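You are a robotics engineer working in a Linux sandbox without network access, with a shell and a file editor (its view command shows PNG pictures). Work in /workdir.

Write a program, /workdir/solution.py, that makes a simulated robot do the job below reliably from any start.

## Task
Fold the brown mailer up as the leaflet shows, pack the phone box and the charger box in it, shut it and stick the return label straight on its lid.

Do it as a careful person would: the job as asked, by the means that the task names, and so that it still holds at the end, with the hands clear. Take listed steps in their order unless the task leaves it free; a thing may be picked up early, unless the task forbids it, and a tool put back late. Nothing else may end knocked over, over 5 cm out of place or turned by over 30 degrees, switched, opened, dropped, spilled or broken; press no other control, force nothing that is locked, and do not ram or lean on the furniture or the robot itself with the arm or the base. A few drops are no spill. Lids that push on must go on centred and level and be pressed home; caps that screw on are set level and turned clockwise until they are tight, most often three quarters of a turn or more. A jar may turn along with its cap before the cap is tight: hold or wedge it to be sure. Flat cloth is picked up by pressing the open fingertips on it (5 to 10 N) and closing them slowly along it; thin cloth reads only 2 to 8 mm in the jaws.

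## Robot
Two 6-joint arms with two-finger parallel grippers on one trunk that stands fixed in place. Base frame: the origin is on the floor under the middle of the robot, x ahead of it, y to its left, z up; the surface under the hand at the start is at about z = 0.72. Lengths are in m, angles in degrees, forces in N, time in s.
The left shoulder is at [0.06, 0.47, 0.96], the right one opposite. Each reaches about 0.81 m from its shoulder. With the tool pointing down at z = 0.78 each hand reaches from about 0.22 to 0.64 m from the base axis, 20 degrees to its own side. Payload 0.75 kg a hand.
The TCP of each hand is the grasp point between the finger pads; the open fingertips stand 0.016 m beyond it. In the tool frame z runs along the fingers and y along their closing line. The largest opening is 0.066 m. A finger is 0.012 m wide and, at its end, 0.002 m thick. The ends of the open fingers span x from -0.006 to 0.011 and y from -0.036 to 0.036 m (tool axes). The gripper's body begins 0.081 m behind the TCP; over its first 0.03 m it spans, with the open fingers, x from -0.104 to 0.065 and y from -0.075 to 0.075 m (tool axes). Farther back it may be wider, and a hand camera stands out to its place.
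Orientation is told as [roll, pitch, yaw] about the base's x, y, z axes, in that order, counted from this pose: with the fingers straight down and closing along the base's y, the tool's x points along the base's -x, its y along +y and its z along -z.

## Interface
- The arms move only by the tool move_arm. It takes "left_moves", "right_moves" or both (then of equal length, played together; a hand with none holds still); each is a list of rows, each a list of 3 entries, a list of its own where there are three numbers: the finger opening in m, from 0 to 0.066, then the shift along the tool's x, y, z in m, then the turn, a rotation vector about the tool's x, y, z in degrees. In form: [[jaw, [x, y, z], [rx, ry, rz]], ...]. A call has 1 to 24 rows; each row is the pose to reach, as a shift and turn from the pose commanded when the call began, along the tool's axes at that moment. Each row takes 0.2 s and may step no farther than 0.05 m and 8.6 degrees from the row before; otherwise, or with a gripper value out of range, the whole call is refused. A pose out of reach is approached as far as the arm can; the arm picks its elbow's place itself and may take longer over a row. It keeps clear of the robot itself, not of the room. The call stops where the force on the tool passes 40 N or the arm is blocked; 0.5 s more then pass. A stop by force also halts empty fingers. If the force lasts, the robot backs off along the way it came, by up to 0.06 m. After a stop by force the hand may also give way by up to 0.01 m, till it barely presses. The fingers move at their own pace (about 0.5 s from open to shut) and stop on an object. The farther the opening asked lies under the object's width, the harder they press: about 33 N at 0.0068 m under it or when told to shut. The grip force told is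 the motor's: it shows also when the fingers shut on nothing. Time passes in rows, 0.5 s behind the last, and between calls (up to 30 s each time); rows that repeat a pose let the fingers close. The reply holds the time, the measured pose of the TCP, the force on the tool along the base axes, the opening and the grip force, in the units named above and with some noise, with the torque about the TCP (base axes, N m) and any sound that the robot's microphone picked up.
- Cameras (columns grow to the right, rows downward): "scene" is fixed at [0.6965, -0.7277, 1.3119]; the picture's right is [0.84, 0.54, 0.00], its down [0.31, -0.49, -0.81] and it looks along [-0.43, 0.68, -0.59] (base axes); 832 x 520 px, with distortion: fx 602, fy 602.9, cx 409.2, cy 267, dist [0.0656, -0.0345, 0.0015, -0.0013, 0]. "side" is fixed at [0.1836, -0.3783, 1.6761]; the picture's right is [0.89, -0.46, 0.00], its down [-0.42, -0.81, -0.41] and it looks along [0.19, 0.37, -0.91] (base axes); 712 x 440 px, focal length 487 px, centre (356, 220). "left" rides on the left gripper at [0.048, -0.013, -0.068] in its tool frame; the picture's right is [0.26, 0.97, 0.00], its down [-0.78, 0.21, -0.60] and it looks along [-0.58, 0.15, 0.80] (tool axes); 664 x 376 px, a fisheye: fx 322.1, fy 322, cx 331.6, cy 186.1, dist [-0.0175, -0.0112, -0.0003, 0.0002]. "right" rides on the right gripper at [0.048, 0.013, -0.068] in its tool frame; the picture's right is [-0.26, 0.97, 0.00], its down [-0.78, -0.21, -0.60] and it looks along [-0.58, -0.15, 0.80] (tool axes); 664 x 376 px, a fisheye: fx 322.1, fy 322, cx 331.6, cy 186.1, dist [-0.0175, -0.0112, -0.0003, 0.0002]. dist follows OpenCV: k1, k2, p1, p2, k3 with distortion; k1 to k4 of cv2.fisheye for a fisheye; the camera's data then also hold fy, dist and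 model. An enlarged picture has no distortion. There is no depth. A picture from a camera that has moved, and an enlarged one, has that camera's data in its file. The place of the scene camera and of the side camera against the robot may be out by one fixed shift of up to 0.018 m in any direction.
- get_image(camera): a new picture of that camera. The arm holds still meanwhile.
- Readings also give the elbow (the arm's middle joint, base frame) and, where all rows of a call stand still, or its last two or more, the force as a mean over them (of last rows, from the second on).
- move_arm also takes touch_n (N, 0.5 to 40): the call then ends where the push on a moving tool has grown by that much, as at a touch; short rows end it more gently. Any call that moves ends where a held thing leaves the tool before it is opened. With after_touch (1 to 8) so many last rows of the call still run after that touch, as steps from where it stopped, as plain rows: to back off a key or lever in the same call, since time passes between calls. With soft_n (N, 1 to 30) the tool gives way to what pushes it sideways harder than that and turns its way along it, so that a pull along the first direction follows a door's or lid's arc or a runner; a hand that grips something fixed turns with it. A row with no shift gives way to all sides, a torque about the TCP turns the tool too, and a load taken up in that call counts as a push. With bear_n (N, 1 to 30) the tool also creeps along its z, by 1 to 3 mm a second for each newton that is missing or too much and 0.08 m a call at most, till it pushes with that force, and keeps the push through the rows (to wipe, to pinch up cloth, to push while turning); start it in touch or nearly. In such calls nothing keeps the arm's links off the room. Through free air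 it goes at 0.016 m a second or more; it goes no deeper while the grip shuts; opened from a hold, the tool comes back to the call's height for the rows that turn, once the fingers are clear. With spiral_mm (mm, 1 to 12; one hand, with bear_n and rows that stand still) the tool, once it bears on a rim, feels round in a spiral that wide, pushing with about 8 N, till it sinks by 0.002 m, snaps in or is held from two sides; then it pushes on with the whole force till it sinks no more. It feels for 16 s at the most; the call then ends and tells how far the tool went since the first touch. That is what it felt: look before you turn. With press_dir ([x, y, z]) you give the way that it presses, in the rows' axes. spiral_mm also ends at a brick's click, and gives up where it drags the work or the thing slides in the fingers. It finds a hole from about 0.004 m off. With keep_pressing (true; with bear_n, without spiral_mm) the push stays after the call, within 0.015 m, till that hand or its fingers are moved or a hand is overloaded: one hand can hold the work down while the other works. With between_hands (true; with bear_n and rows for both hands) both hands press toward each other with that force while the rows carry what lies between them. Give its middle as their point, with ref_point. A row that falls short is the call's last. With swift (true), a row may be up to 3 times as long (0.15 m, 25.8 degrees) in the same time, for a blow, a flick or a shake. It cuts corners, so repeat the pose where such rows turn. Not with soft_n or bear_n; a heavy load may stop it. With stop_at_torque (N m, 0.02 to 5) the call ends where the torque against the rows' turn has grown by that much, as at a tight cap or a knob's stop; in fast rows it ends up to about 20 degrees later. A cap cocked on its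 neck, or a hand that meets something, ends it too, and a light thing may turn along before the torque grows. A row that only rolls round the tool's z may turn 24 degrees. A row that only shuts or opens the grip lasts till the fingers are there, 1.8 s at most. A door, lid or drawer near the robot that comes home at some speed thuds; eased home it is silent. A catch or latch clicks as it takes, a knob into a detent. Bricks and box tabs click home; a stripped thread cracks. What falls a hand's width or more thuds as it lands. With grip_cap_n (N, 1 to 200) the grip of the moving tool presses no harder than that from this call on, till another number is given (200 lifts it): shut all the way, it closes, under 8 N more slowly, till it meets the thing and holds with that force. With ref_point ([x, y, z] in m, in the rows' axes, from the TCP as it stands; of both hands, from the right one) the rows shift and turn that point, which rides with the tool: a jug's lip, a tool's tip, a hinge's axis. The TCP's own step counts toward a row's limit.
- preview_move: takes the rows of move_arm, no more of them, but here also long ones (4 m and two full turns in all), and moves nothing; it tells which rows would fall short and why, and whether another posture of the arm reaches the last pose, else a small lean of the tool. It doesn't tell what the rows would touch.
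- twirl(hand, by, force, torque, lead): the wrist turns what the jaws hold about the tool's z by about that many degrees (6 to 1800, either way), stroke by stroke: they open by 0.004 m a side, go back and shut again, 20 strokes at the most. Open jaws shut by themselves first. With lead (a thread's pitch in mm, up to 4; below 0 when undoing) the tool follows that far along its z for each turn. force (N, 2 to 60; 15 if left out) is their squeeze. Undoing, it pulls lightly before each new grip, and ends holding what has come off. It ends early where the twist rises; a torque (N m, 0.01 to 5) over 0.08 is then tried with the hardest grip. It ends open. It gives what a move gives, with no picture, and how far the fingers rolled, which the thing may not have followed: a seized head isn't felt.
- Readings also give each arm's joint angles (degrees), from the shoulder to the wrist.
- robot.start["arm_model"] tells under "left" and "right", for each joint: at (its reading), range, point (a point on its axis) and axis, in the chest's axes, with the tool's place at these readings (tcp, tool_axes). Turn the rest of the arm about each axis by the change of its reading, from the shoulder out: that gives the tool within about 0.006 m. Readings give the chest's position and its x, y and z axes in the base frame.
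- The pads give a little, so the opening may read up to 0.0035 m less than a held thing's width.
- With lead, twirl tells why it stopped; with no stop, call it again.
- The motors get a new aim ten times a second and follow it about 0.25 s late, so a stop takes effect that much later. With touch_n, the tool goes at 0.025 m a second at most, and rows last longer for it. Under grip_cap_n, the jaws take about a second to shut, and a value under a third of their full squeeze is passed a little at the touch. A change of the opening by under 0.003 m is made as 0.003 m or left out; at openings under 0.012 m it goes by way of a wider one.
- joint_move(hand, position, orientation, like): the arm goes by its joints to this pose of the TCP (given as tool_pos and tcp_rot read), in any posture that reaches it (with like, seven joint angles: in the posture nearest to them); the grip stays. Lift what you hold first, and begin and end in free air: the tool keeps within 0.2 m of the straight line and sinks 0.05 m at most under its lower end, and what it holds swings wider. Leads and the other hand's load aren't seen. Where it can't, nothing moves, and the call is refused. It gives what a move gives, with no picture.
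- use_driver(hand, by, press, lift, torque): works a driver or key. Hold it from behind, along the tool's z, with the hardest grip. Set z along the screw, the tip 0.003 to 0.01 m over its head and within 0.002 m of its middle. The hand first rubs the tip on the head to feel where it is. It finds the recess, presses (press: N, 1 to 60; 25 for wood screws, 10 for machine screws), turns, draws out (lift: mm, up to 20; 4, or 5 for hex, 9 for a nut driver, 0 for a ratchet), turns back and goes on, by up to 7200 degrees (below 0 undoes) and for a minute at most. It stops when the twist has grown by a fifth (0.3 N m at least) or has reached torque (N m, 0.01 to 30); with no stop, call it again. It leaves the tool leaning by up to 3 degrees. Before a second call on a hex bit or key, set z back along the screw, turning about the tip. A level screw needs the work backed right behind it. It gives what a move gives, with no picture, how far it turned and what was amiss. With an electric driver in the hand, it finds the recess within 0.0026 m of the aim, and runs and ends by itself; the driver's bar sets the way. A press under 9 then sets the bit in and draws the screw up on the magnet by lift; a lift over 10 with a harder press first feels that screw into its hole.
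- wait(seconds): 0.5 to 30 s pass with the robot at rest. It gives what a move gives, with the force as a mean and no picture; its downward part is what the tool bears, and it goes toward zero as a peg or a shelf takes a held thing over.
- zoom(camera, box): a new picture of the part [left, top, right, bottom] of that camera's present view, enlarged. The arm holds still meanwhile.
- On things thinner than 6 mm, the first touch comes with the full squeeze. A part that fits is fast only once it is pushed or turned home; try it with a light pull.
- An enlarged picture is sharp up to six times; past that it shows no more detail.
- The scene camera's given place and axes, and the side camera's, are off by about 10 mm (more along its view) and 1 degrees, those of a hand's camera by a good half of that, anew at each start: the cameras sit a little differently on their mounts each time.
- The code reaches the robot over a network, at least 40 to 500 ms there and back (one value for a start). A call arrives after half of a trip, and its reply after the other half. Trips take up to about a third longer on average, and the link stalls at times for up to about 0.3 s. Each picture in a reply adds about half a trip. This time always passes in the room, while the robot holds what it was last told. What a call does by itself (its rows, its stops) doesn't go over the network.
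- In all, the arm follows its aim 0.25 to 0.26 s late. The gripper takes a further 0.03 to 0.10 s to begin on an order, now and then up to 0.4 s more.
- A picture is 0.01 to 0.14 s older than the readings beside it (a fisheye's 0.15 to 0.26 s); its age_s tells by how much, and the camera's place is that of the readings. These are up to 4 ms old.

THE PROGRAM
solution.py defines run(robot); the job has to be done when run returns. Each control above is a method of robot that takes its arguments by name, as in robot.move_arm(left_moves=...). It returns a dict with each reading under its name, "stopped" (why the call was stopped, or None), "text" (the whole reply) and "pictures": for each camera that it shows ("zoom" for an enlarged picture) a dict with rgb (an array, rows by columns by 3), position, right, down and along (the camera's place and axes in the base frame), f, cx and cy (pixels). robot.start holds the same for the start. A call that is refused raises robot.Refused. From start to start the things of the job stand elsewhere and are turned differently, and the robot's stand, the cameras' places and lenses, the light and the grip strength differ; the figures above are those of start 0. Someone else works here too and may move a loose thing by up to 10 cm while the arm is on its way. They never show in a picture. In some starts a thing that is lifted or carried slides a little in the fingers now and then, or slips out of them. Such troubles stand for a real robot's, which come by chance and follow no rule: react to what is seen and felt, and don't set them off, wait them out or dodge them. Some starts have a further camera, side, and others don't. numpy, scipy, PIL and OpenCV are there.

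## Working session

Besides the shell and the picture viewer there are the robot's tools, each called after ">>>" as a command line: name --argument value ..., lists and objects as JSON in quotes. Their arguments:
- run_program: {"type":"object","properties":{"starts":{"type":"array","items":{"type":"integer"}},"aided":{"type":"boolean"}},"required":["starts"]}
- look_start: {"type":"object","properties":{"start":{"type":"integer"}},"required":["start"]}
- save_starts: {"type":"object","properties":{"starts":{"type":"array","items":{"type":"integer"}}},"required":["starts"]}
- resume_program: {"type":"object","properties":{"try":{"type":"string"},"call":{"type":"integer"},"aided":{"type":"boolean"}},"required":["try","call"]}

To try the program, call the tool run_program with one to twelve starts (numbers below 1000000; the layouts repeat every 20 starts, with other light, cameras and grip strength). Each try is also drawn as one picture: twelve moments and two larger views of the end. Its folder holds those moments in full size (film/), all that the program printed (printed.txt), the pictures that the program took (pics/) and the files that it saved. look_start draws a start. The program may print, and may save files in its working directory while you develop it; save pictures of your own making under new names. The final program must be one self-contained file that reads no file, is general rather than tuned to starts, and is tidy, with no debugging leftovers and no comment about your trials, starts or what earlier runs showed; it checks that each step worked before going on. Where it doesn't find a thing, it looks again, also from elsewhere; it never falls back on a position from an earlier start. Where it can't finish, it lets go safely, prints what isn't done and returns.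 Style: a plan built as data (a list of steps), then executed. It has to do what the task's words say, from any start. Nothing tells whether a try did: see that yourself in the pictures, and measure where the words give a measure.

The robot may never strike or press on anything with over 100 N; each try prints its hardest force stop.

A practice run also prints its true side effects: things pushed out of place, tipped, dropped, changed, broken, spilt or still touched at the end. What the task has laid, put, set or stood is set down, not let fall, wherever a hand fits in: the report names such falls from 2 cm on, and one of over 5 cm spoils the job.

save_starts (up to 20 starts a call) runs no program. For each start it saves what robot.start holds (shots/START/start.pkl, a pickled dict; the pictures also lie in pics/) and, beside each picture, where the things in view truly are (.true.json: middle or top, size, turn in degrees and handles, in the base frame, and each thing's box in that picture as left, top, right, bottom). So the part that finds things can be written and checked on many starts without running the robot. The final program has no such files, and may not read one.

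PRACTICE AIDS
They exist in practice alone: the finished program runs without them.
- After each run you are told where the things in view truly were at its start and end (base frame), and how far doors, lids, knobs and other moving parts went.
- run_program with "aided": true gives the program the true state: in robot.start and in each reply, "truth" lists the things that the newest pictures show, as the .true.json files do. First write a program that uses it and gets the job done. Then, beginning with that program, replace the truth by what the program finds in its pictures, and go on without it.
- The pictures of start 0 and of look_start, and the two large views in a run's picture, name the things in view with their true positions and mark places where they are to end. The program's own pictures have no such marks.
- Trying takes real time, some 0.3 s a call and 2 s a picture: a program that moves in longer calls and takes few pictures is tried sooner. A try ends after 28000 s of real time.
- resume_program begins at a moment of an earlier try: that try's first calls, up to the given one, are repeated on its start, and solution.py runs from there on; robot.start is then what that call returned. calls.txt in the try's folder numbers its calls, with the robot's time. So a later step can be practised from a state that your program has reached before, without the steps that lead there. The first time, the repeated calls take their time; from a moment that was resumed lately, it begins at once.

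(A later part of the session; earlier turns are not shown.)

>>> run_program --starts '[18,17,1,13,10,3]' --aided true

```text
start 18: the program ran to its end; ended at 91 s after 69 calls; force stops 0; side effects: none; picture: runs/082_start18/film.png
truly, at the start (base frame, m): brown mailer middle [0.306, -0.139, 0.721], turned -88.0 degrees; phone box middle [0.481, 0.152, 0.729], turned 87.0 degrees; brown mailer inside top [0.31, -0.139, 0.723], turned -88.0 degrees; charger box middle [0.335, 0.189, 0.729], turned -64.0 degrees; return label middle [0.397, -0.373, 0.795], turned -86.0 degrees; label feeder middle [0.44, -0.37, 0.757], turned -86.0 degrees; brown mailer right back ear middle [0.395, -0.256, 0.721], turned to 0.0 degrees (shut 90.0, open 0.0); brown mailer right wall top middle [0.311, -0.3, 0.721], turned to 0.0 degrees (shut 90.0, open 0.0); brown mailer right outer wall middle [0.31, -0.267, 0.721], turned to -0.0 degrees (shut 90.0, open 0.0); brown mailer right inner wall middle [0.312, -0.332, 0.721], turned to 0.0 degrees (shut 90.0, open 0.0); brown mailer left inner wall middle [0.3, 0.054, 0.721], turned to 0.0 degrees (shut 90.0, open 0.0); brown mailer left wall top middle [0.301, 0.021, 0.721], turned to 0.0 degrees (shut 90.0, open 0.0); brown mailer right lid wing middle [0.481, -0.243, 0.721], turned to 0.0 degrees (shut 90.0, open 0.0); brown mailer left outer wall middle [0.302, -0.011, 0.721], turned to -0.0 degrees (shut 90.0, open 0.0); brown mailer left back ear middle [0.387, -0.017, 0.721], turned to 0.0 degrees (shut 90.0, open 0.0); brown mailer right front ear middle [0.225, -0.262, 0.721], turned to -0.0 degrees (shut 90.0, open 0.0)
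truly, at the end (base frame, m): brown mailer middle [0.306, -0.139, 0.721], turned -88.0 degrees; phone box middle [0.481, 0.152, 0.729], turned 87.0 degrees; brown mailer inside top [0.31, -0.139, 0.723], turned -88.0 degrees; charger box middle [0.335, 0.189, 0.729], turned -64.0 degrees; return label middle [0.397, -0.373, 0.795], turned -86.0 degrees; brown mailer left inner wall middle [0.3, 0.054, 0.721], turned to 0.0 degrees (shut 90.0, open 0.0); brown mailer left wall top middle [0.301, 0.021, 0.721], turned to 0.0 degrees (shut 90.0, open 0.0); brown mailer left outer wall middle [0.302, -0.011, 0.721], turned to -0.0 degrees (shut 90.0, open 0.0); brown mailer left back ear middle [0.387, -0.017, 0.721], turned to 0.0 degrees (shut 90.0, open 0.0); brown mailer left front ear middle [0.218, -0.022, 0.721], turned to -0.0 degrees (shut 90.0, open 0.0); label feeder middle [0.44, -0.37, 0.757], turned -86.0 degrees; brown mailer right inner wall middle [0.312, -0.332, 0.721], turned to 0.0 degrees (shut 90.0, open 0.0); brown mailer right wall top middle [0.311, -0.3, 0.721], turned to 0.0 degrees (shut 90.0, open 0.0); silver charging socket middle [0.305, -0.505, 0.722], turned -90.0 degrees; brown mailer right outer wall middle [0.31, -0.267, 0.721], turned to -0.0 degrees (shut 90.0, open 0.0); brown mailer left lid wing middle [0.474, -0.025, 0.721], turned to 0.0 degrees (shut 90.0, open 0.0)
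truly, parts that move: brown mailer right back ear turns from 90 (shut) to 0 (open) degrees: 0 at the start, 0 to 0 on the way, 0 at the end; brown mailer right wall top turns from 90 (shut) to 0 (open) degrees: 0 at the start, 0 to 0 on the way, 0 at the end; brown mailer right outer wall turns from 90 (shut) to 0 (open) degrees: -0 at the start, -0 to -0 on the way, -0 at the end; brown mailer right inner wall turns from 90 (shut) to 0 (open) degrees: 0 at the start, 0 to 0 on the way, 0 at the end; brown mailer left inner wall turns from 90 (shut) to 0 (open) degrees: 0 at the start, 0 to 0 on the way, 0 at the end; brown mailer left wall top turns from 90 (shut) to 0 (open) degrees: 0 at the start, 0 to 0 on the way, 0 at the end; brown mailer right lid wing turns from 90 (shut) to 0 (open) degrees: 0 at the start, 0 to 0 on the way, 0 at the end; brown mailer left outer wall turns from 90 (shut) to 0 (open) degrees: -0 at the start, -0 to -0 on the way, -0 at the end
ERROR PicklingError("Can't pickle <class '<run_path>.Bounds'>: import of module '<run_path>' failed") [('run', 2169), ('checkpoint', 2158)]
real 68

start 17: the program ran to its end; ended at 94 s after 72 calls; force stops 0; side effects: none; picture: runs/082_start17/film.png
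truly, at the start (base frame, m): brown mailer middle [0.313, -0.054, 0.721], turned -59.0 degrees; phone box middle [0.5, 0.194, 0.729], turned -15.0 degrees; brown mailer inside top [0.317, -0.052, 0.723], turned -59.0 degrees; charger box middle [0.374, 0.24, 0.729], turned 17.0 degrees; return label middle [0.381, -0.337, 0.795], turned -67.0 degrees; brown mailer right outer wall middle [0.379, -0.164, 0.722], turned to 0.0 degrees (shut 90.0, open 0.0); brown mailer right wall top middle [0.395, -0.192, 0.722], turned to -0.0 degrees (shut 90.0, open 0.0); brown mailer right inner wall middle [0.412, -0.22, 0.722], turned to -0.0 degrees (shut 90.0, open 0.0); label feeder middle [0.42, -0.32, 0.757], turned -67.0 degrees; brown mailer right front ear middle [0.302, -0.2, 0.721], turned to -0.0 degrees (shut 90.0, open 0.0); brown mailer right back ear middle [0.447, -0.114, 0.722], turned to 0.0 degrees (shut 90.0, open 0.0); brown mailer front wall middle [0.24, -0.097, 0.721], turned to -0.0 degrees (shut 90.0, open 0.0); brown mailer back wall middle [0.387, -0.01, 0.721], turned to -0.0 degrees (shut 90.0, open 0.0); brown mailer left back ear middle [0.325, 0.093, 0.722], turned to 0.0 degrees (shut 90.0, open 0.0); brown mailer right lid wing middle [0.516, -0.06, 0.721], turned to 0.0 degrees (shut 90.0, open 0.0); brown mailer left lid wing middle [0.405, 0.127, 0.722], turned to 0.0 degrees (shut 90.0, open 0.0)
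truly, at the end (base frame, m): brown mailer middle [0.313, -0.054, 0.721], turned -59.0 degrees; phone box middle [0.5, 0.194, 0.729], turned -15.0 degrees; brown mailer inside top [0.317, -0.052, 0.723], turned -59.0 degrees; charger box middle [0.374, 0.24, 0.729], turned 17.0 degrees; return label middle [0.381, -0.337, 0.795], turned -67.0 degrees; brown mailer left inner wall middle [0.215, 0.113, 0.722], turned to 0.0 degrees (shut 90.0, open 0.0); brown mailer left wall top middle [0.231, 0.085, 0.721], turned to 0.0 degrees (shut 90.0, open 0.0); brown mailer left back ear middle [0.325, 0.093, 0.722], turned to 0.0 degrees (shut 90.0, open 0.0); label feeder middle [0.42, -0.32, 0.757], turned -67.0 degrees; brown mailer left outer wall middle [0.248, 0.057, 0.721], turned to 0.0 degrees (shut 90.0, open 0.0); brown mailer left lid wing middle [0.405, 0.127, 0.722], turned to 0.0 degrees (shut 90.0, open 0.0); brown mailer right inner wall middle [0.412, -0.22, 0.722], turned to -0.0 degrees (shut 90.0, open 0.0); brown mailer left front ear middle [0.179, 0.006, 0.721], turned to -0.0 degrees (shut 90.0, open 0.0); brown mailer right wall top middle [0.395, -0.192, 0.722], turned to -0.0 degrees (shut 90.0, open 0.0); brown mailer right front ear middle [0.302, -0.2, 0.721], turned to -0.0 degrees (shut 90.0, open 0.0); brown mailer right outer wall middle [0.379, -0.164, 0.722], turned to 0.0 degrees (shut 90.0, open 0.0)
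truly, parts that move: brown mailer right outer wall turns from 90 (shut) to 0 (open) degrees: 0 at the start, 0 to 0 on the way, 0 at the end; brown mailer right wall top turns from 90 (shut) to 0 (open) degrees: -0 at the start, -0 to -0 on the way, -0 at the end; brown mailer right inner wall turns from 90 (shut) to 0 (open) degrees: -0 at the start, -0 to -0 on the way, -0 at the end; brown mailer right front ear turns from 90 (shut) to 0 (open) degrees: -0 at the start, -0 to -0 on the way, -0 at the end; brown mailer right back ear turns from 90 (shut) to 0 (open) degrees: 0 at the start, 0 to 0 on the way, 0 at the end; brown mailer front wall turns from 90 (shut) to 0 (open) degrees: -0 at the start, -0 to -0 on the way, -0 at the end; brown mailer back wall turns from 90 (shut) to 0 (open) degrees: -0 at the start, -0 to -0 on the way, -0 at the end; brown mailer left back ear turns from 90 (shut) to 0 (open) degrees: 0 at the start, 0 to 0 on the way, 0 at the end
ERROR PicklingError("Can't pickle <class '<run_path>.Bounds'>: import of module '<run_path>' failed") [('run', 2169), ('checkpoint', 2158)]
real 68

start 1: the program ran to its end; ended at 92 s after 72 calls; force stops 0; side effects: none; picture: runs/082_start1/film.png
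truly, at the start (base frame, m): brown mailer middle [0.282, -0.057, 0.721], turned -65.0 degrees; phone box middle [0.543, 0.197, 0.729], turned -96.0 degrees; brown mailer inside top [0.286, -0.055, 0.723], turned -65.0 degrees; charger box middle [0.353, 0.224, 0.729], turned -21.0 degrees; return label middle [0.373, -0.357, 0.795], turned -66.0 degrees; label feeder middle [0.412, -0.34, 0.757], turned -66.0 degrees; brown mailer right inner wall middle [0.363, -0.233, 0.721], turned to 0.0 degrees (shut 90.0, open 0.0); brown mailer right wall top middle [0.349, -0.203, 0.721], turned to 0.0 degrees (shut 90.0, open 0.0); brown mailer right back ear middle [0.409, -0.131, 0.721], turned to 0.0 degrees (shut 90.0, open 0.0); brown mailer right outer wall middle [0.336, -0.173, 0.721], turned to -0.0 degrees (shut 90.0, open 0.0); brown mailer left back ear middle [0.309, 0.087, 0.721], turned to 0.0 degrees (shut 90.0, open 0.0); brown mailer left lid wing middle [0.392, 0.113, 0.721], turned to 0.0 degrees (shut 90.0, open 0.0); brown mailer right lid wing middle [0.483, -0.084, 0.721], turned to 0.0 degrees (shut 90.0, open 0.0); brown mailer left outer wall middle [0.228, 0.059, 0.721], turned to -0.0 degrees (shut 90.0, open 0.0); brown mailer left wall top middle [0.215, 0.089, 0.721], turned to 0.0 degrees (shut 90.0, open 0.0); brown mailer left inner wall middle [0.201, 0.118, 0.721], turned to 0.0 degrees (shut 90.0, open 0.0)
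truly, at the end (base frame, m): brown mailer middle [0.282, -0.057, 0.721], turned -65.0 degrees; phone box middle [0.543, 0.197, 0.729], turned -96.0 degrees; brown mailer inside top [0.286, -0.055, 0.723], turned -65.0 degrees; charger box middle [0.353, 0.224, 0.729], turned -21.0 degrees; return label middle [0.373, -0.357, 0.795], turned -66.0 degrees; brown mailer left inner wall middle [0.201, 0.118, 0.721], turned to 0.0 degrees (shut 90.0, open 0.0); brown mailer left wall top middle [0.215, 0.089, 0.721], turned to 0.0 degrees (shut 90.0, open 0.0); brown mailer left back ear middle [0.309, 0.087, 0.721], turned to 0.0 degrees (shut 90.0, open 0.0); label feeder middle [0.412, -0.34, 0.757], turned -66.0 degrees; brown mailer left outer wall middle [0.228, 0.059, 0.721], turned to -0.0 degrees (shut 90.0, open 0.0); brown mailer left lid wing middle [0.392, 0.113, 0.721], turned to 0.0 degrees (shut 90.0, open 0.0); brown mailer right inner wall middle [0.363, -0.233, 0.721], turned to 0.0 degrees (shut 90.0, open 0.0); brown mailer right wall top middle [0.349, -0.203, 0.721], turned to 0.0 degrees (shut 90.0, open 0.0); brown mailer left front ear middle [0.155, 0.016, 0.721], turned to -0.0 degrees (shut 90.0, open 0.0); brown mailer right outer wall middle [0.336, -0.173, 0.721], turned to -0.0 degrees (shut 90.0, open 0.0); silver charging socket middle [0.355, -0.455, 0.722], turned -90.0 degrees
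truly, parts that move: brown mailer right inner wall turns from 90 (shut) to 0 (open) degrees: 0 at the start, 0 to 0 on the way, 0 at the end; brown mailer right wall top turns from 90 (shut) to 0 (open) degrees: 0 at the start, 0 to 0 on the way, 0 at the end; brown mailer right back ear turns from 90 (shut) to 0 (open) degrees: 0 at the start, 0 to 0 on the way, 0 at the end; brown mailer right outer wall turns from 90 (shut) to 0 (open) degrees: -0 at the start, -0 to -0 on the way, -0 at the end; brown mailer left back ear turns from 90 (shut) to 0 (open) degrees: 0 at the start, 0 to 0 on the way, 0 at the end; brown mailer left lid wing turns from 90 (shut) to 0 (open) degrees: 0 at the start, 0 to 0 on the way, 0 at the end; brown mailer right lid wing turns from 90 (shut) to 0 (open) degrees: 0 at the start, 0 to 0 on the way, 0 at the end; brown mailer left outer wall turns from 90 (shut) to 0 (open) degrees: -0 at the start, -0 to -0 on the way, -0 at the end
ERROR PicklingError("Can't pickle <class '<run_path>.Bounds'>: import of module '<run_path>' failed") [('run', 2169), ('checkpoint', 2158)]
real 69

start 13: the program ran to its end; ended at 107 s after 69 calls; force stops 0; side effects: none; picture: runs/082_start13/film.png
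truly, at the start (base frame, m): brown mailer middle [0.252, 0.106, 0.721], turned -96.0 degrees; phone box middle [0.562, 0.277, 0.729], turned 36.0 degrees; brown mailer inside top [0.256, 0.106, 0.723], turned -96.0 degrees; charger box middle [0.413, 0.336, 0.729], turned -155.0 degrees; return label middle [0.358, -0.243, 0.795], turned -94.0 degrees; brown mailer right outer wall middle [0.239, -0.021, 0.721], turned to -0.0 degrees (shut 90.0, open 0.0); brown mailer right back ear middle [0.324, -0.021, 0.721], turned to 0.0 degrees (shut 90.0, open 0.0); brown mailer right wall top middle [0.236, -0.054, 0.721], turned to 0.0 degrees (shut 90.0, open 0.0); brown mailer right inner wall middle [0.233, -0.086, 0.721], turned to 0.0 degrees (shut 90.0, open 0.0); brown mailer back wall middle [0.337, 0.098, 0.721], turned to -0.0 degrees (shut 90.0, open 0.0); brown mailer right front ear middle [0.156, -0.005, 0.721], turned to -0.0 degrees (shut 90.0, open 0.0); brown mailer right lid wing middle [0.412, -0.018, 0.721], turned to 0.0 degrees (shut 90.0, open 0.0); brown mailer front wall middle [0.166, 0.115, 0.721], turned to 0.0 degrees (shut 90.0, open 0.0); brown mailer lid middle [0.421, 0.09, 0.721], turned to -0.0 degrees (shut 90.0, open 0.0); brown mailer left back ear middle [0.347, 0.218, 0.721], turned to 0.0 degrees (shut 90.0, open 0.0); brown mailer left outer wall middle [0.264, 0.234, 0.721], turned to -0.0 degrees (shut 90.0, open 0.0)
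truly, at the end (base frame, m): brown mailer middle [0.252, 0.106, 0.721], turned -96.0 degrees; phone box middle [0.562, 0.277, 0.729], turned 36.0 degrees; brown mailer inside top [0.256, 0.106, 0.723], turned -96.0 degrees; charger box middle [0.413, 0.336, 0.729], turned -155.0 degrees; return label middle [0.358, -0.243, 0.795], turned -94.0 degrees; brown mailer left inner wall middle [0.27, 0.299, 0.721], turned to 0.0 degrees (shut 90.0, open 0.0); brown mailer left wall top middle [0.267, 0.266, 0.721], turned to 0.0 degrees (shut 90.0, open 0.0); brown mailer left back ear middle [0.347, 0.218, 0.721], turned to 0.0 degrees (shut 90.0, open 0.0); brown mailer left outer wall middle [0.264, 0.234, 0.721], turned to -0.0 degrees (shut 90.0, open 0.0); brown mailer left lid wing middle [0.432, 0.198, 0.721], turned to 0.0 degrees (shut 90.0, open 0.0); brown mailer right inner wall middle [0.233, -0.086, 0.721], turned to 0.0 degrees (shut 90.0, open 0.0); label feeder middle [0.401, -0.245, 0.757], turned -94.0 degrees; brown mailer right wall top middle [0.236, -0.054, 0.721], turned to 0.0 degrees (shut 90.0, open 0.0); brown mailer left front ear middle [0.179, 0.234, 0.721], turned to -0.0 degrees (shut 90.0, open 0.0); brown mailer right back ear middle [0.324, -0.021, 0.721], turned to 0.0 degrees (shut 90.0, open 0.0); brown mailer right outer wall middle [0.239, -0.021, 0.721], turned to -0.0 degrees (shut 90.0, open 0.0)
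truly, parts that move: brown mailer right outer wall turns from 90 (shut) to 0 (open) degrees: -0 at the start, -0 to -0 on the way, -0 at the end; brown mailer right back ear turns from 90 (shut) to 0 (open) degrees: 0 at the start, 0 to 0 on the way, 0 at the end; brown mailer right wall top turns from 90 (shut) to 0 (open) degrees: 0 at the start, 0 to 0 on the way, 0 at the end; brown mailer right inner wall turns from 90 (shut) to 0 (open) degrees: 0 at the start, 0 to 0 on the way, 0 at the end; brown mailer back wall turns from 90 (shut) to 0 (open) degrees: -0 at the start, -0 to -0 on the way, -0 at the end; brown mailer right front ear turns from 90 (shut) to 0 (open) degrees: -0 at the start, -0 to -0 on the way, -0 at the end; brown mailer right lid wing turns from 90 (shut) to 0 (open) degrees: 0 at the start, 0 to 0 on the way, 0 at the end; brown mailer front wall turns from 90 (shut) to 0 (open) degrees: 0 at the start, 0 to 0 on the way, 0 at the end
ERROR PicklingError("Can't pickle <class '<run_path>.Bounds'>: import of module '<run_path>' failed") [('run', 2169), ('checkpoint', 2158)]
real 71

start 10: the program ran to its end; ended at 89 s after 66 calls; force stops 0; side effects: none; picture: runs/082_start10/film.png
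truly, at the start (base frame, m): brown mailer middle [0.289, 0.064, 0.721], turned -117.0 degrees; phone box middle [0.588, 0.257, 0.729], turned 97.0 degrees; brown mailer inside top [0.293, 0.062, 0.723], turned -117.0 degrees; charger box middle [0.586, 0.107, 0.729], turned 72.0 degrees; return label middle [0.439, -0.277, 0.795], turned -108.0 degrees; brown mailer right lid wing middle [0.393, -0.11, 0.721], turned to 0.0 degrees (shut 90.0, open 0.0); brown mailer right back ear middle [0.311, -0.082, 0.721], turned to 0.0 degrees (shut 90.0, open 0.0); brown mailer lid middle [0.441, -0.013, 0.721], turned to -0.0 degrees (shut 90.0, open 0.0); label feeder middle [0.48, -0.29, 0.757], turned -108.0 degrees; brown mailer tuck flap middle [0.514, -0.049, 0.721], turned to -0.0 degrees (shut 90.0, open 0.0); brown mailer back wall middle [0.366, 0.025, 0.721], turned to -0.0 degrees (shut 90.0, open 0.0); brown mailer right outer wall middle [0.232, -0.051, 0.721], turned to -0.0 degrees (shut 90.0, open 0.0); brown mailer right wall top middle [0.217, -0.08, 0.721], turned to 0.0 degrees (shut 90.0, open 0.0); brown mailer left outer wall middle [0.346, 0.178, 0.721], turned to -0.0 degrees (shut 90.0, open 0.0); brown mailer right inner wall middle [0.202, -0.109, 0.721], turned to 0.0 degrees (shut 90.0, open 0.0); brown mailer left wall top middle [0.361, 0.207, 0.721], turned to 0.0 degrees (shut 90.0, open 0.0)
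truly, at the end (base frame, m): brown mailer middle [0.289, 0.064, 0.721], turned -117.0 degrees; phone box middle [0.588, 0.257, 0.729], turned 97.0 degrees; brown mailer inside top [0.293, 0.062, 0.723], turned -117.0 degrees; charger box middle [0.586, 0.107, 0.729], turned 72.0 degrees; return label middle [0.439, -0.277, 0.795], turned -108.0 degrees; brown mailer left inner wall middle [0.376, 0.236, 0.721], turned to 0.0 degrees (shut 90.0, open 0.0); brown mailer left wall top middle [0.361, 0.207, 0.721], turned to 0.0 degrees (shut 90.0, open 0.0); brown mailer left outer wall middle [0.346, 0.178, 0.721], turned to -0.0 degrees (shut 90.0, open 0.0); brown mailer left front ear middle [0.267, 0.209, 0.721], turned to -0.0 degrees (shut 90.0, open 0.0); brown mailer left back ear middle [0.418, 0.133, 0.721], turned to 0.0 degrees (shut 90.0, open 0.0); brown mailer right inner wall middle [0.202, -0.109, 0.721], turned to 0.0 degrees (shut 90.0, open 0.0); brown mailer right wall top middle [0.217, -0.08, 0.721], turned to 0.0 degrees (shut 90.0, open 0.0); brown mailer right back ear middle [0.311, -0.082, 0.721], turned to 0.0 degrees (shut 90.0, open 0.0); brown mailer right outer wall middle [0.232, -0.051, 0.721], turned to -0.0 degrees (shut 90.0, open 0.0); brown mailer right lid wing middle [0.393, -0.11, 0.721], turned to 0.0 degrees (shut 90.0, open 0.0); brown mailer front wall middle [0.212, 0.102, 0.721], turned to 0.0 degrees (shut 90.0, open 0.0)
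truly, parts that move: brown mailer right lid wing turns from 90 (shut) to 0 (open) degrees: 0 at the start, 0 to 0 on the way, 0 at the end; brown mailer right back ear turns from 90 (shut) to 0 (open) degrees: 0 at the start, 0 to 0 on the way, 0 at the end; brown mailer lid turns from 90 (shut) to 0 (open) degrees: -0 at the start, -0 to -0 on the way, -0 at the end; brown mailer tuck flap turns from 90 (shut) to 0 (open) degrees: -0 at the start, -0 to -0 on the way, -0 at the end; brown mailer back wall turns from 90 (shut) to 0 (open) degrees: -0 at the start, -0 to -0 on the way, -0 at the end; brown mailer right outer wall turns from 90 (shut) to 0 (open) degrees: -0 at the start, -0 to -0 on the way, -0 at the end; brown mailer right wall top turns from 90 (shut) to 0 (open) degrees: 0 at the start, 0 to 0 on the way, 0 at the end; brown mailer left outer wall turns from 90 (shut) to 0 (open) degrees: -0 at the start, -0 to -0 on the way, -0 at the end
ERROR PicklingError("Can't pickle <class '<run_path>.Bounds'>: import of module '<run_path>' failed") [('run', 2169), ('checkpoint', 2158)]
real 62

start 3: the program ran to its end; ended at 112 s after 77 calls; force stops 0; side effects: none; picture: runs/082_start3/film.png
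truly, at the start (base frame, m): brown mailer middle [0.291, 0.025, 0.721], turned -67.0 degrees; phone box middle [0.612, 0.268, 0.729], turned 71.0 degrees; brown mailer inside top [0.295, 0.027, 0.723], turned -67.0 degrees; charger box middle [0.291, 0.282, 0.729], turned -110.0 degrees; return label middle [0.421, -0.241, 0.795], turned -73.0 degrees; brown mailer right outer wall middle [0.341, -0.092, 0.721], turned to -0.0 degrees (shut 90.0, open 0.0); brown mailer right wall top middle [0.354, -0.123, 0.721], turned to 0.0 degrees (shut 90.0, open 0.0); brown mailer right inner wall middle [0.367, -0.152, 0.721], turned to 0.0 degrees (shut 90.0, open 0.0); brown mailer right front ear middle [0.26, -0.118, 0.721], turned to -0.0 degrees (shut 90.0, open 0.0); brown mailer left lid wing middle [0.406, 0.192, 0.721], turned to 0.0 degrees (shut 90.0, open 0.0); brown mailer right back ear middle [0.416, -0.052, 0.721], turned to 0.0 degrees (shut 90.0, open 0.0); label feeder middle [0.462, -0.228, 0.757], turned -73.0 degrees; brown mailer left back ear middle [0.322, 0.169, 0.721], turned to 0.0 degrees (shut 90.0, open 0.0); brown mailer tuck flap middle [0.522, 0.124, 0.721], turned to -0.0 degrees (shut 90.0, open 0.0); brown mailer front wall middle [0.212, -0.008, 0.721], turned to 0.0 degrees (shut 90.0, open 0.0); brown mailer lid middle [0.448, 0.092, 0.721], turned to -0.0 degrees (shut 90.0, open 0.0)
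truly, at the end (base frame, m): brown mailer middle [0.291, 0.025, 0.721], turned -67.0 degrees; phone box middle [0.612, 0.268, 0.729], turned 71.0 degrees; brown mailer inside top [0.295, 0.027, 0.723], turned -67.0 degrees; charger box middle [0.291, 0.282, 0.729], turned -110.0 degrees; return label middle [0.421, -0.241, 0.795], turned -73.0 degrees; label feeder middle [0.462, -0.228, 0.757], turned -73.0 degrees; brown mailer left inner wall middle [0.215, 0.203, 0.721], turned to 0.0 degrees (shut 90.0, open 0.0); brown mailer right inner wall middle [0.367, -0.152, 0.721], turned to 0.0 degrees (shut 90.0, open 0.0); brown mailer left wall top middle [0.228, 0.173, 0.721], turned to 0.0 degrees (shut 90.0, open 0.0); brown mailer left back ear middle [0.322, 0.169, 0.721], turned to 0.0 degrees (shut 90.0, open 0.0); brown mailer right wall top middle [0.354, -0.123, 0.721], turned to 0.0 degrees (shut 90.0, open 0.0); brown mailer left outer wall middle [0.241, 0.143, 0.721], turned to -0.0 degrees (shut 90.0, open 0.0); silver charging socket middle [0.355, -0.355, 0.722], turned -90.0 degrees; brown mailer right outer wall middle [0.341, -0.092, 0.721], turned to -0.0 degrees (shut 90.0, open 0.0); brown mailer left lid wing middle [0.406, 0.192, 0.721], turned to 0.0 degrees (shut 90.0, open 0.0); brown mailer right front ear middle [0.26, -0.118, 0.721], turned to -0.0 degrees (shut 90.0, open 0.0)
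truly, parts that move: brown mailer right outer wall turns from 90 (shut) to 0 (open) degrees: -0 at the start, -0 to -0 on the way, -0 at the end; brown mailer right wall top turns from 90 (shut) to 0 (open) degrees: 0 at the start, 0 to 0 on the way, 0 at the end; brown mailer right inner wall turns from 90 (shut) to 0 (open) degrees: 0 at the start, 0 to 0 on the way, 0 at the end; brown mailer right front ear turns from 90 (shut) to 0 (open) degrees: -0 at the start, -0 to -0 on the way, -0 at the end; brown mailer left lid wing turns from 90 (shut) to 0 (open) degrees: 0 at the start, 0 to 0 on the way, 0 at the end; brown mailer right back ear turns from 90 (shut) to 0 (open) degrees: 0 at the start, 0 to 0 on the way, 0 at the end; brown mailer left back ear turns from 90 (shut) to 0 (open) degrees: 0 at the start, 0 to 0 on the way, 0 at the end; brown mailer tuck flap turns from 90 (shut) to 0 (open) degrees: -0 at the start, -0 to -0 on the way, -0 at the end
ERROR PicklingError("Can't pickle <class '<run_path>.Bounds'>: import of module '<run_path>' failed") [('run', 2169), ('checkpoint', 2158)]
real 75
```

>>> resume_program --try "081_start2" --call 441 --aided true

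```text
start 2: the program ran to its end; ended at 728 s after 1 calls; force stops 0; side effects: none; picture: runs/083_start2/film.png
truly, at the start (base frame, m): brown mailer middle [0.263, -0.011, 0.721], turned -106.0 degrees; phone box middle [0.521, 0.186, 0.729], turned -61.0 degrees; brown mailer inside top [0.267, -0.012, 0.723], turned -106.0 degrees; charger box middle [0.412, 0.263, 0.729], turned -58.0 degrees; return label middle [0.425, -0.266, 0.795], turned -121.0 degrees; brown mailer left inner wall middle [0.316, 0.174, 0.721], turned to 0.0 degrees (shut 90.0, open 0.0); brown mailer left wall top middle [0.307, 0.143, 0.721], turned to 0.0 degrees (shut 90.0, open 0.0); brown mailer left outer wall middle [0.298, 0.112, 0.721], turned to -0.0 degrees (shut 90.0, open 0.0); brown mailer left back ear middle [0.377, 0.081, 0.721], turned to 0.0 degrees (shut 90.0, open 0.0); brown mailer right back ear middle [0.311, -0.15, 0.721], turned to 0.0 degrees (shut 90.0, open 0.0); brown mailer right lid wing middle [0.397, -0.163, 0.721], turned to 0.0 degrees (shut 90.0, open 0.0); brown mailer back wall middle [0.346, -0.035, 0.721], turned to -0.0 degrees (shut 90.0, open 0.0); brown mailer left front ear middle [0.214, 0.127, 0.721], turned to -0.0 degrees (shut 90.0, open 0.0); brown mailer right outer wall middle [0.227, -0.134, 0.721], turned to -0.0 degrees (shut 90.0, open 0.0); brown mailer lid middle [0.427, -0.058, 0.721], turned to -0.0 degrees (shut 90.0, open 0.0); brown mailer left lid wing middle [0.457, 0.046, 0.721], turned to 0.0 degrees (shut 90.0, open 0.0)
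truly, at the end (base frame, m): brown mailer middle [0.335, -0.04, 0.721], turned -96.0 degrees; phone box middle [0.521, 0.186, 0.729], turned -61.0 degrees; brown mailer inside top [0.339, -0.041, 0.723], turned -96.0 degrees; charger box middle [0.412, 0.263, 0.729], turned -58.0 degrees; return label middle [0.425, -0.266, 0.795], turned -121.0 degrees; brown mailer right lid wing middle [0.39, -0.156, 0.836], turned to -0.7 degrees (shut 90.0, open 0.0); brown mailer left lid wing middle [0.414, 0.06, 0.836], turned to -1.2 degrees (shut 90.0, open 0.0); brown mailer right inner wall middle [0.314, -0.232, 0.726], turned to 9.5 degrees (shut 90.0, open 0.0); brown mailer left inner wall middle [0.357, 0.151, 0.726], turned to 9.3 degrees (shut 90.0, open 0.0); brown mailer right wall top middle [0.318, -0.2, 0.722], turned to -0.2 degrees (shut 90.0, open 0.0); brown mailer left wall top middle [0.353, 0.119, 0.722], turned to -0.6 degrees (shut 90.0, open 0.0); label feeder middle [0.462, -0.288, 0.757], turned -121.0 degrees; brown mailer right back ear middle [0.359, -0.143, 0.752], turned to 80.1 degrees (shut 90.0, open 0.0); brown mailer right front ear middle [0.289, -0.136, 0.752], turned to 76.9 degrees (shut 90.0, open 0.0); brown mailer left front ear middle [0.311, 0.058, 0.752], turned to 88.4 degrees (shut 90.0, open 0.0); brown mailer right outer wall middle [0.321, -0.168, 0.722], turned to 0.1 degrees (shut 90.0, open 0.0)
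truly, parts that move: brown mailer left inner wall turns from 90 (shut) to 0 (open) degrees: 0 at the start, 0 to 29.7 on the way, 9.3 at the end; brown mailer left wall top turns from 90 (shut) to 0 (open) degrees: 0 at the start, -0.6 to 10.6 on the way, -0.6 at the end; brown mailer left outer wall turns from 90 (shut) to 0 (open) degrees: -0 at the start, -0.1 to 0.9 on the way, 0.1 at the end; brown mailer left back ear turns from 90 (shut) to 0 (open) degrees: 0 at the start, -28.3 to 167 on the way, 91.8 at the end; brown mailer right back ear turns from 90 (shut) to 0 (open) degrees: 0 at the start, -19.7 to 152.3 on the way, 80.1 at the end; brown mailer right lid wing turns from 90 (shut) to 0 (open) degrees: 0 at the start, -0.8 to 1 on the way, -0.7 at the end; brown mailer back wall turns from 90 (shut) to 0 (open) degrees: -0 at the start, -0.4 to 144.7 on the way, 85.1 at the end; brown mailer left front ear turns from 90 (shut) to 0 (open) degrees: -0 at the start, -26.2 to 165.1 on the way, 88.4 at the end
ERROR AttributeError("'tuple' object has no attribute 'right'") [('run', 2170), ('carry_out', 2028), ('roll_side', 1854), ('make_room', 1710), ('plan', 1693), ('<lambda>', 2093), ('_', 2116), ('best',
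real 0
```

```bash
cd /workdir/src; ls -la; wc -l *.py; cat mk.sh; cat z_aided.py; cat ../dev/x_reroll.py
```

```text
total 136
drwxr-xr-x 2 agent agent  4096 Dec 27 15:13 .
drwxr-xr-x 9 agent agent  4096 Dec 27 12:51 ..
-rw-r--r-- 1 agent agent  6172 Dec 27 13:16 a_math.py
-rw-r--r-- 1 agent agent 14397 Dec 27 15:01 b_arms.py
-rw-r--r-- 1 agent agent  3186 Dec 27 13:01 c_model.py
-rw-r--r-- 1 agent agent 16651 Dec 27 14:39 d_vision.py
-rw-r--r-- 1 agent agent  1838 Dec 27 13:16 e_calib.py
-rw-r--r-- 1 agent agent 23160 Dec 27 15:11 f_strokes.py
-rw-r--r-- 1 agent agent 11404 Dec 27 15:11 g_room.py
-rw-r--r-- 1 agent agent 24500 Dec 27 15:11 h_job.py
-rwxr-xr-x 1 agent agent   324 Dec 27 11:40 mk.sh
-rw-r--r-- 1 agent agent  8372 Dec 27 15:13 z_aided.py
   191 a_math.py
   318 b_arms.py
    62 c_model.py
   326 d_vision.py
    37 e_calib.py
   434 f_strokes.py
   222 g_room.py
   476 h_job.py
   123 z_aided.py
  2189 total
#!/bin/bash
# usage: mk.sh "N0=0;RESUME=None;LAST=99;TRIES=2" [extra files]
cd /workdir/src; cfg="$1"; shift; (cat a_math.py b_arms.py c_model.py d_vision.py e_calib.py f_strokes.py g_room.py h_job.py; echo "N0=0;RESUME=None;LAST=99;TRIES=2;$cfg"; cat z_aided.py "$@") > ../solution.py; python3 -m py_compile ../solution.py
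# ---- development harness (logging only)
import pickle, glob, time, traceback, builtins
np.set_printoptions(precision=3,suppress=True,linewidth=170)
_trace=open('trace.txt','w')
def print(*a):
    line=' '.join(map(str,a)); _trace.write(line+'\n'); _trace.flush()
    if globals().get('LOUD') or line.startswith(('FAILED','DONE','real','ERROR','While','The label')): builtins.print(line[:200])
SHORT={'front wall':'front','back wall':'back','lid':'lid','tuck flap':'tuck'}
for w,s,g in(('left','L',1),('right','R',-1)):
    for a,k in(('front ear','front_ear'),('back ear','back_ear'),('lid wing','wing'),('outer wall','outer'),('wall top','top'),('inner wall','inner')): SHORT[w+' '+a]=k+s
class Spy:
    def __init__(s,robot): s.r=robot; s.Refused=robot.Refused; s.start=robot.start; s.truth={}; s.now={}; s.n=0; s.t=0; s.log=[]; s.calls=[]; s.seen(robot.start); s.told={}; s.tag=''
    def seen(s,r):
        s.t=r.get('time',s.t); now={SHORT.get(t['name'].replace('brown mailer ',''),t['name']):t for t in r.get('truth',[])}; s.now.update(now); s.truth.update(now)
        odd=[l for l in r['text'].split('\n') if l.startswith(('stopped','heard')) or 'short' in l and 'joints allow' not in l]
        if odd: print('   !',round(s.t),re.sub(r'\(the readings.*|; the commanded.*|stopped in |the force on the tool passed its limit|, approached as far as the arm can','',' '.join(odd))[:130])
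    def __getattr__(s,name):
        def call(**kw):
            r=getattr(s.r,name)(**kw); s.n+=1; s.seen(r)
            if 'left_tool_pos' in r: s.last=r; s.calls.append((s.n,name,s.tag,kw,{k:v for k,v in r.items() if k not in('pictures','truth')}))
            return r
        return call
    def angles(s): return {k:v['now'] for k,v in s.now.items() if k in PANELS}
def wrap(owner,name):
    def deco(f):
        old=owner[name] if isinstance(owner,dict) else getattr(owner,name); new=lambda *a,**k:f(old,*a,**k)
        owner.__setitem__(name,new) if isinstance(owner,dict) else setattr(owner,name,new)
    return deco
@wrap(Driver,'photos')
def _(old,self,*arms):
    s=self.robot; s.now={}; V=old(self,*arms)
    for v in V: s.log.append(dict(c=v.camera,side=v.arm.side,q=v.q,cal=v.arm.calibration,T=v.pose(),width=v.arm.width,tag=s.tag,truth=dict(s.truth),now=list(s.now),t=s.t,hand=v.arm.pose(),other=self.arms[-v.arm.side].pose()))
    return V
_m=[0]
@wrap(Tracker,'misfit')
def _(old,self,x): _m[0]=old(self,x); return _m[0]
@wrap(Tracker,'search')
def _(old,self,x): print(f'    search (misfit {_m[0]:.3f})'); return old(self,x)
@wrap(Job,'look')
def _(old,self,**ex):
    s=self.robot; before=dict(box=self.box,angles=dict(self.angles),expected=ex,locked=set(self.locked))
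    try: return old(self,**ex)
    finally:
        for e in s.log[-2:]: e.update(look=True,before=before,box=self.box,angles=dict(self.angles))
        D=inv(before['box'])@self.box; A={k:v for k,v in self.angles.items() if abs(v-s.told.get(k,0))>3.5}; s.told.update(A); T=s.angles()
        print(f'  {s.t:.0f}s #{len(s.log)-2}',' '.join(f'{k}={v:.0f}' for k,v in A.items()),'| moved',(D[:2,3]*1e3).round().astype(int),int(deg(xy_yaw(D)[2]).round()),f'm{_m[0]*100:.1f}'*int(_m[0]>0.005),*[f'{k}!{T[k]:.0f}' for k in T if abs(T[k]-self.angles[k])>7])
@wrap(Planner,'best')
def _(old,self,sweeps,*a):
    c=old(self,sweeps,*a); _,k,place,tow=c; w=sweeps[k]
    print(f'  plan {c.cost:.0f} opt{k} {place[:2]} {deg(place[2]):.0f} tow={tow} gap {w.clearance(place[None],self.things)[0]:.0f} margin {w.margins(place[None],self.bounds).min():.0f} lee {w.leeway(place,self.arms):.0f} things {len(self.things)}'); return c
@wrap(Job,'slide')
def _(old,self,name,shift):
    p=self.things[name].pose[:2,3]; print('    slide',name,p,shift[:2]); old(self,name,shift); print('    slid, off by',((self.things[name].pose[:2,3]-p-shift[:2])*1e3).round())
@wrap(Job,'sight_label')
def _(old,self,hold): r=old(self,hold); print('    hold',np.round(hold,1),np.round(r,1)); return r
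@wrap(globals(),'calibrate')
def _(old,*a): r=old(*a); print('  misses',(r[1]*1e3).round(1)); return r
@wrap(globals(),'find_blank')
def _(old,*a): r=old(*a); print('  blank',xy_yaw(r[0]),f'{r[1]:.2f}'); return r
@wrap(globals(),'best_spot')
def _(old,views,name,z,middle,radius):
    r=old(views,name,z,middle,radius)
    if radius<0.2 and r[1] is not None: print(f'    in box: {name} {r[0]:.2f}',((r[1][:2,3]-middle)*1e3).round(),deg(xy_yaw(r[1])[2]).round(1))
    return r
@wrap(Job,'note')
def _(old,self,name,T):
    if name not in self.things or apart(T,self.things[name].pose)[0]>0.012: print('    seen',name,T[:2,3],deg(xy_yaw(T)[2]).round())
    old(self,name,T)
@wrap(Job,'sight_box')
def _(old,self,name): g=old(self,name); print('    grasp',round(g.cost),g.R[:,2].round(2),g.put.jaw); return g
@wrap(Job,'label_skew')
def _(old,self,v): r=old(self,v); print('    skew',r); return r
@wrap(Job,'back_off')
def _(old,self,*a,**k):
    tb=sys.exc_info()[2]
    if tb: print('    at',[(f.name,f.lineno) for f in traceback.extract_tb(tb)][1:4],f'call {self.robot.n} t {self.robot.t:.0f} #{len(self.robot.log)}'); self.drive.photos(*self.arms.values())
    old(self,*a,**k)
import sys
_settles=[]
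@wrap(Driver,'settle')
def _(old,self,arms):
    n=self.robot.n; a=[norm(x.miss())*1e3 for x in arms]; old(self,arms); b=[norm(x.miss())*1e3 for x in arms]; _settles.append((self.robot.n-n,max(a),max(b)))
    if max(b)>2.5: print(f'    settle {self.robot.t:.0f}s',np.round(a,1),np.round(b,1))
@wrap(Driver,'do_ground')
def _(old,self,arms,f):
    old(self,arms,f)
    if abs(arms[0].rise)>0.0025: print(f'    ground {self.robot.t:.0f}s {arms[0].name} {arms[0].rise*1e3:.1f}')
def checkpoint(job,i):
    s=job.robot; st=dict(i=i,cal={k:a.calibration for k,a in job.arms.items()},rows={k:tuple([a.row.command,tuple(a.row.aim),a.row.q,a.trailing,a.trim]) for k,a in job.arms.items()},things={k:tuple(t) for k,t in job.things.items()},told=s.told,
        job={k:v for k,v in vars(job).items() if k not in('robot','drive','arms','things')},t=s.t,n=s.n)
    pickle.dump(st,open(f'ck{i:02d}.pkl','wb'))
def restore(job,path):
    st=pickle.load(open(path,'rb')); s=job.robot; vars(job).update(st['job']); s.told=st['told']; job.things={k:Thing(*t) for k,t in st['things'].items()}
    for k,a in job.arms.items(): a.calibration=st['cal'][k]; c,aim,q,a.trailing,a.trim=st['rows'][k]; a.row=Row(c,Aim(*aim),q)
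    s.n+=st['n']; return st['i']
def run(robot):
    s=Spy(robot); job=Job(s); first=0; t0=time.time()
    try:
        if RESUME and robot.start["time"]>5: first=restore(job,glob.glob(f'/workdir/runs/{RESUME[0]}/ck{RESUME[1]:02d}.pkl')[0])
        if first and "PREP" in globals(): first=PREP(job) or first
        for i,step in list(enumerate(PLAN))[first:(LAST if first else globals().get("LAST0",99))+1]:
            checkpoint(job,i); print(f'{i} {step.title} @{s.n}'); s.tag=step.title
            if not job.carry_out(step._replace(tries=min(step.tries,TRIES))): print('FAILED',step.title); job.back_off(); break
        else: checkpoint(job,min(LAST+1,len(PLAN))); print('DONE @',s.n)
    except Exception as e: print('ERROR',repr(e),[(f.name,f.lineno) for f in traceback.extract_tb(e.__traceback__)])
    print('settles',np.mean(_settles+[(0,0,0)],0).round(1)); print('real',round(time.time()-t0)); pickle.dump(s.log,open('log.pkl','wb')); pickle.dump(s.calls,open('calls.pkl','wb'))

TRACE=globals().get('TRACE')
if TRACE:
    _go=Driver.do_go; _last={}
    def traced(self,arms,frame,*ways,**o):
        s=self.robot; mode=TRACE(s,arms,ways,o)
        if not mode: return _go(self,arms,frame,*ways,**o)
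        for k,w in enumerate(ways):
            try: _go(self,arms,frame,w,**{**o,'hold':o.get('hold',0) if k==len(ways)-1 else 0})
            finally:
                if mode>1: self.photos(*[arms[0],self.arms[-arms[0].side]][:mode-1])
                A={k:v for k,v in s.angles().items() if abs(v-_last.setdefault(k,v))>1.5}; _last.update(A); out=''
                for a in arms:
                    tip=apply(inv(frame)@a.pose(),w.offset(a.side))*1e3*[1,a.side,1]; F=frame[:3,:3].T@s.last[a.name+'_contact_force']*[1,a.side,1]
                    out+=f' {a.name[0]} d{(tip-w.p).round().astype(int)} F{F.round().astype(int)} w{a.width*1e3:.1f}/{a.grip:.0f}'
                print(f'#{len(s.log)-1} {w.p.round().astype(int)}{out}',' '.join(f'{k}={v:.1f}' for k,v in A.items()))
    Driver.do_go=traced
def PREP(job):
    failed=set(); go=Driver.do_go
    def do_go(self,arms,frame,*ways,**o):
        if ways[0].jaw==8.4 and arms[0].side not in failed: failed.add(arms[0].side); raise Trouble('test')
        go(self,arms,frame,*ways,**o)
    Driver.do_go=do_go
```

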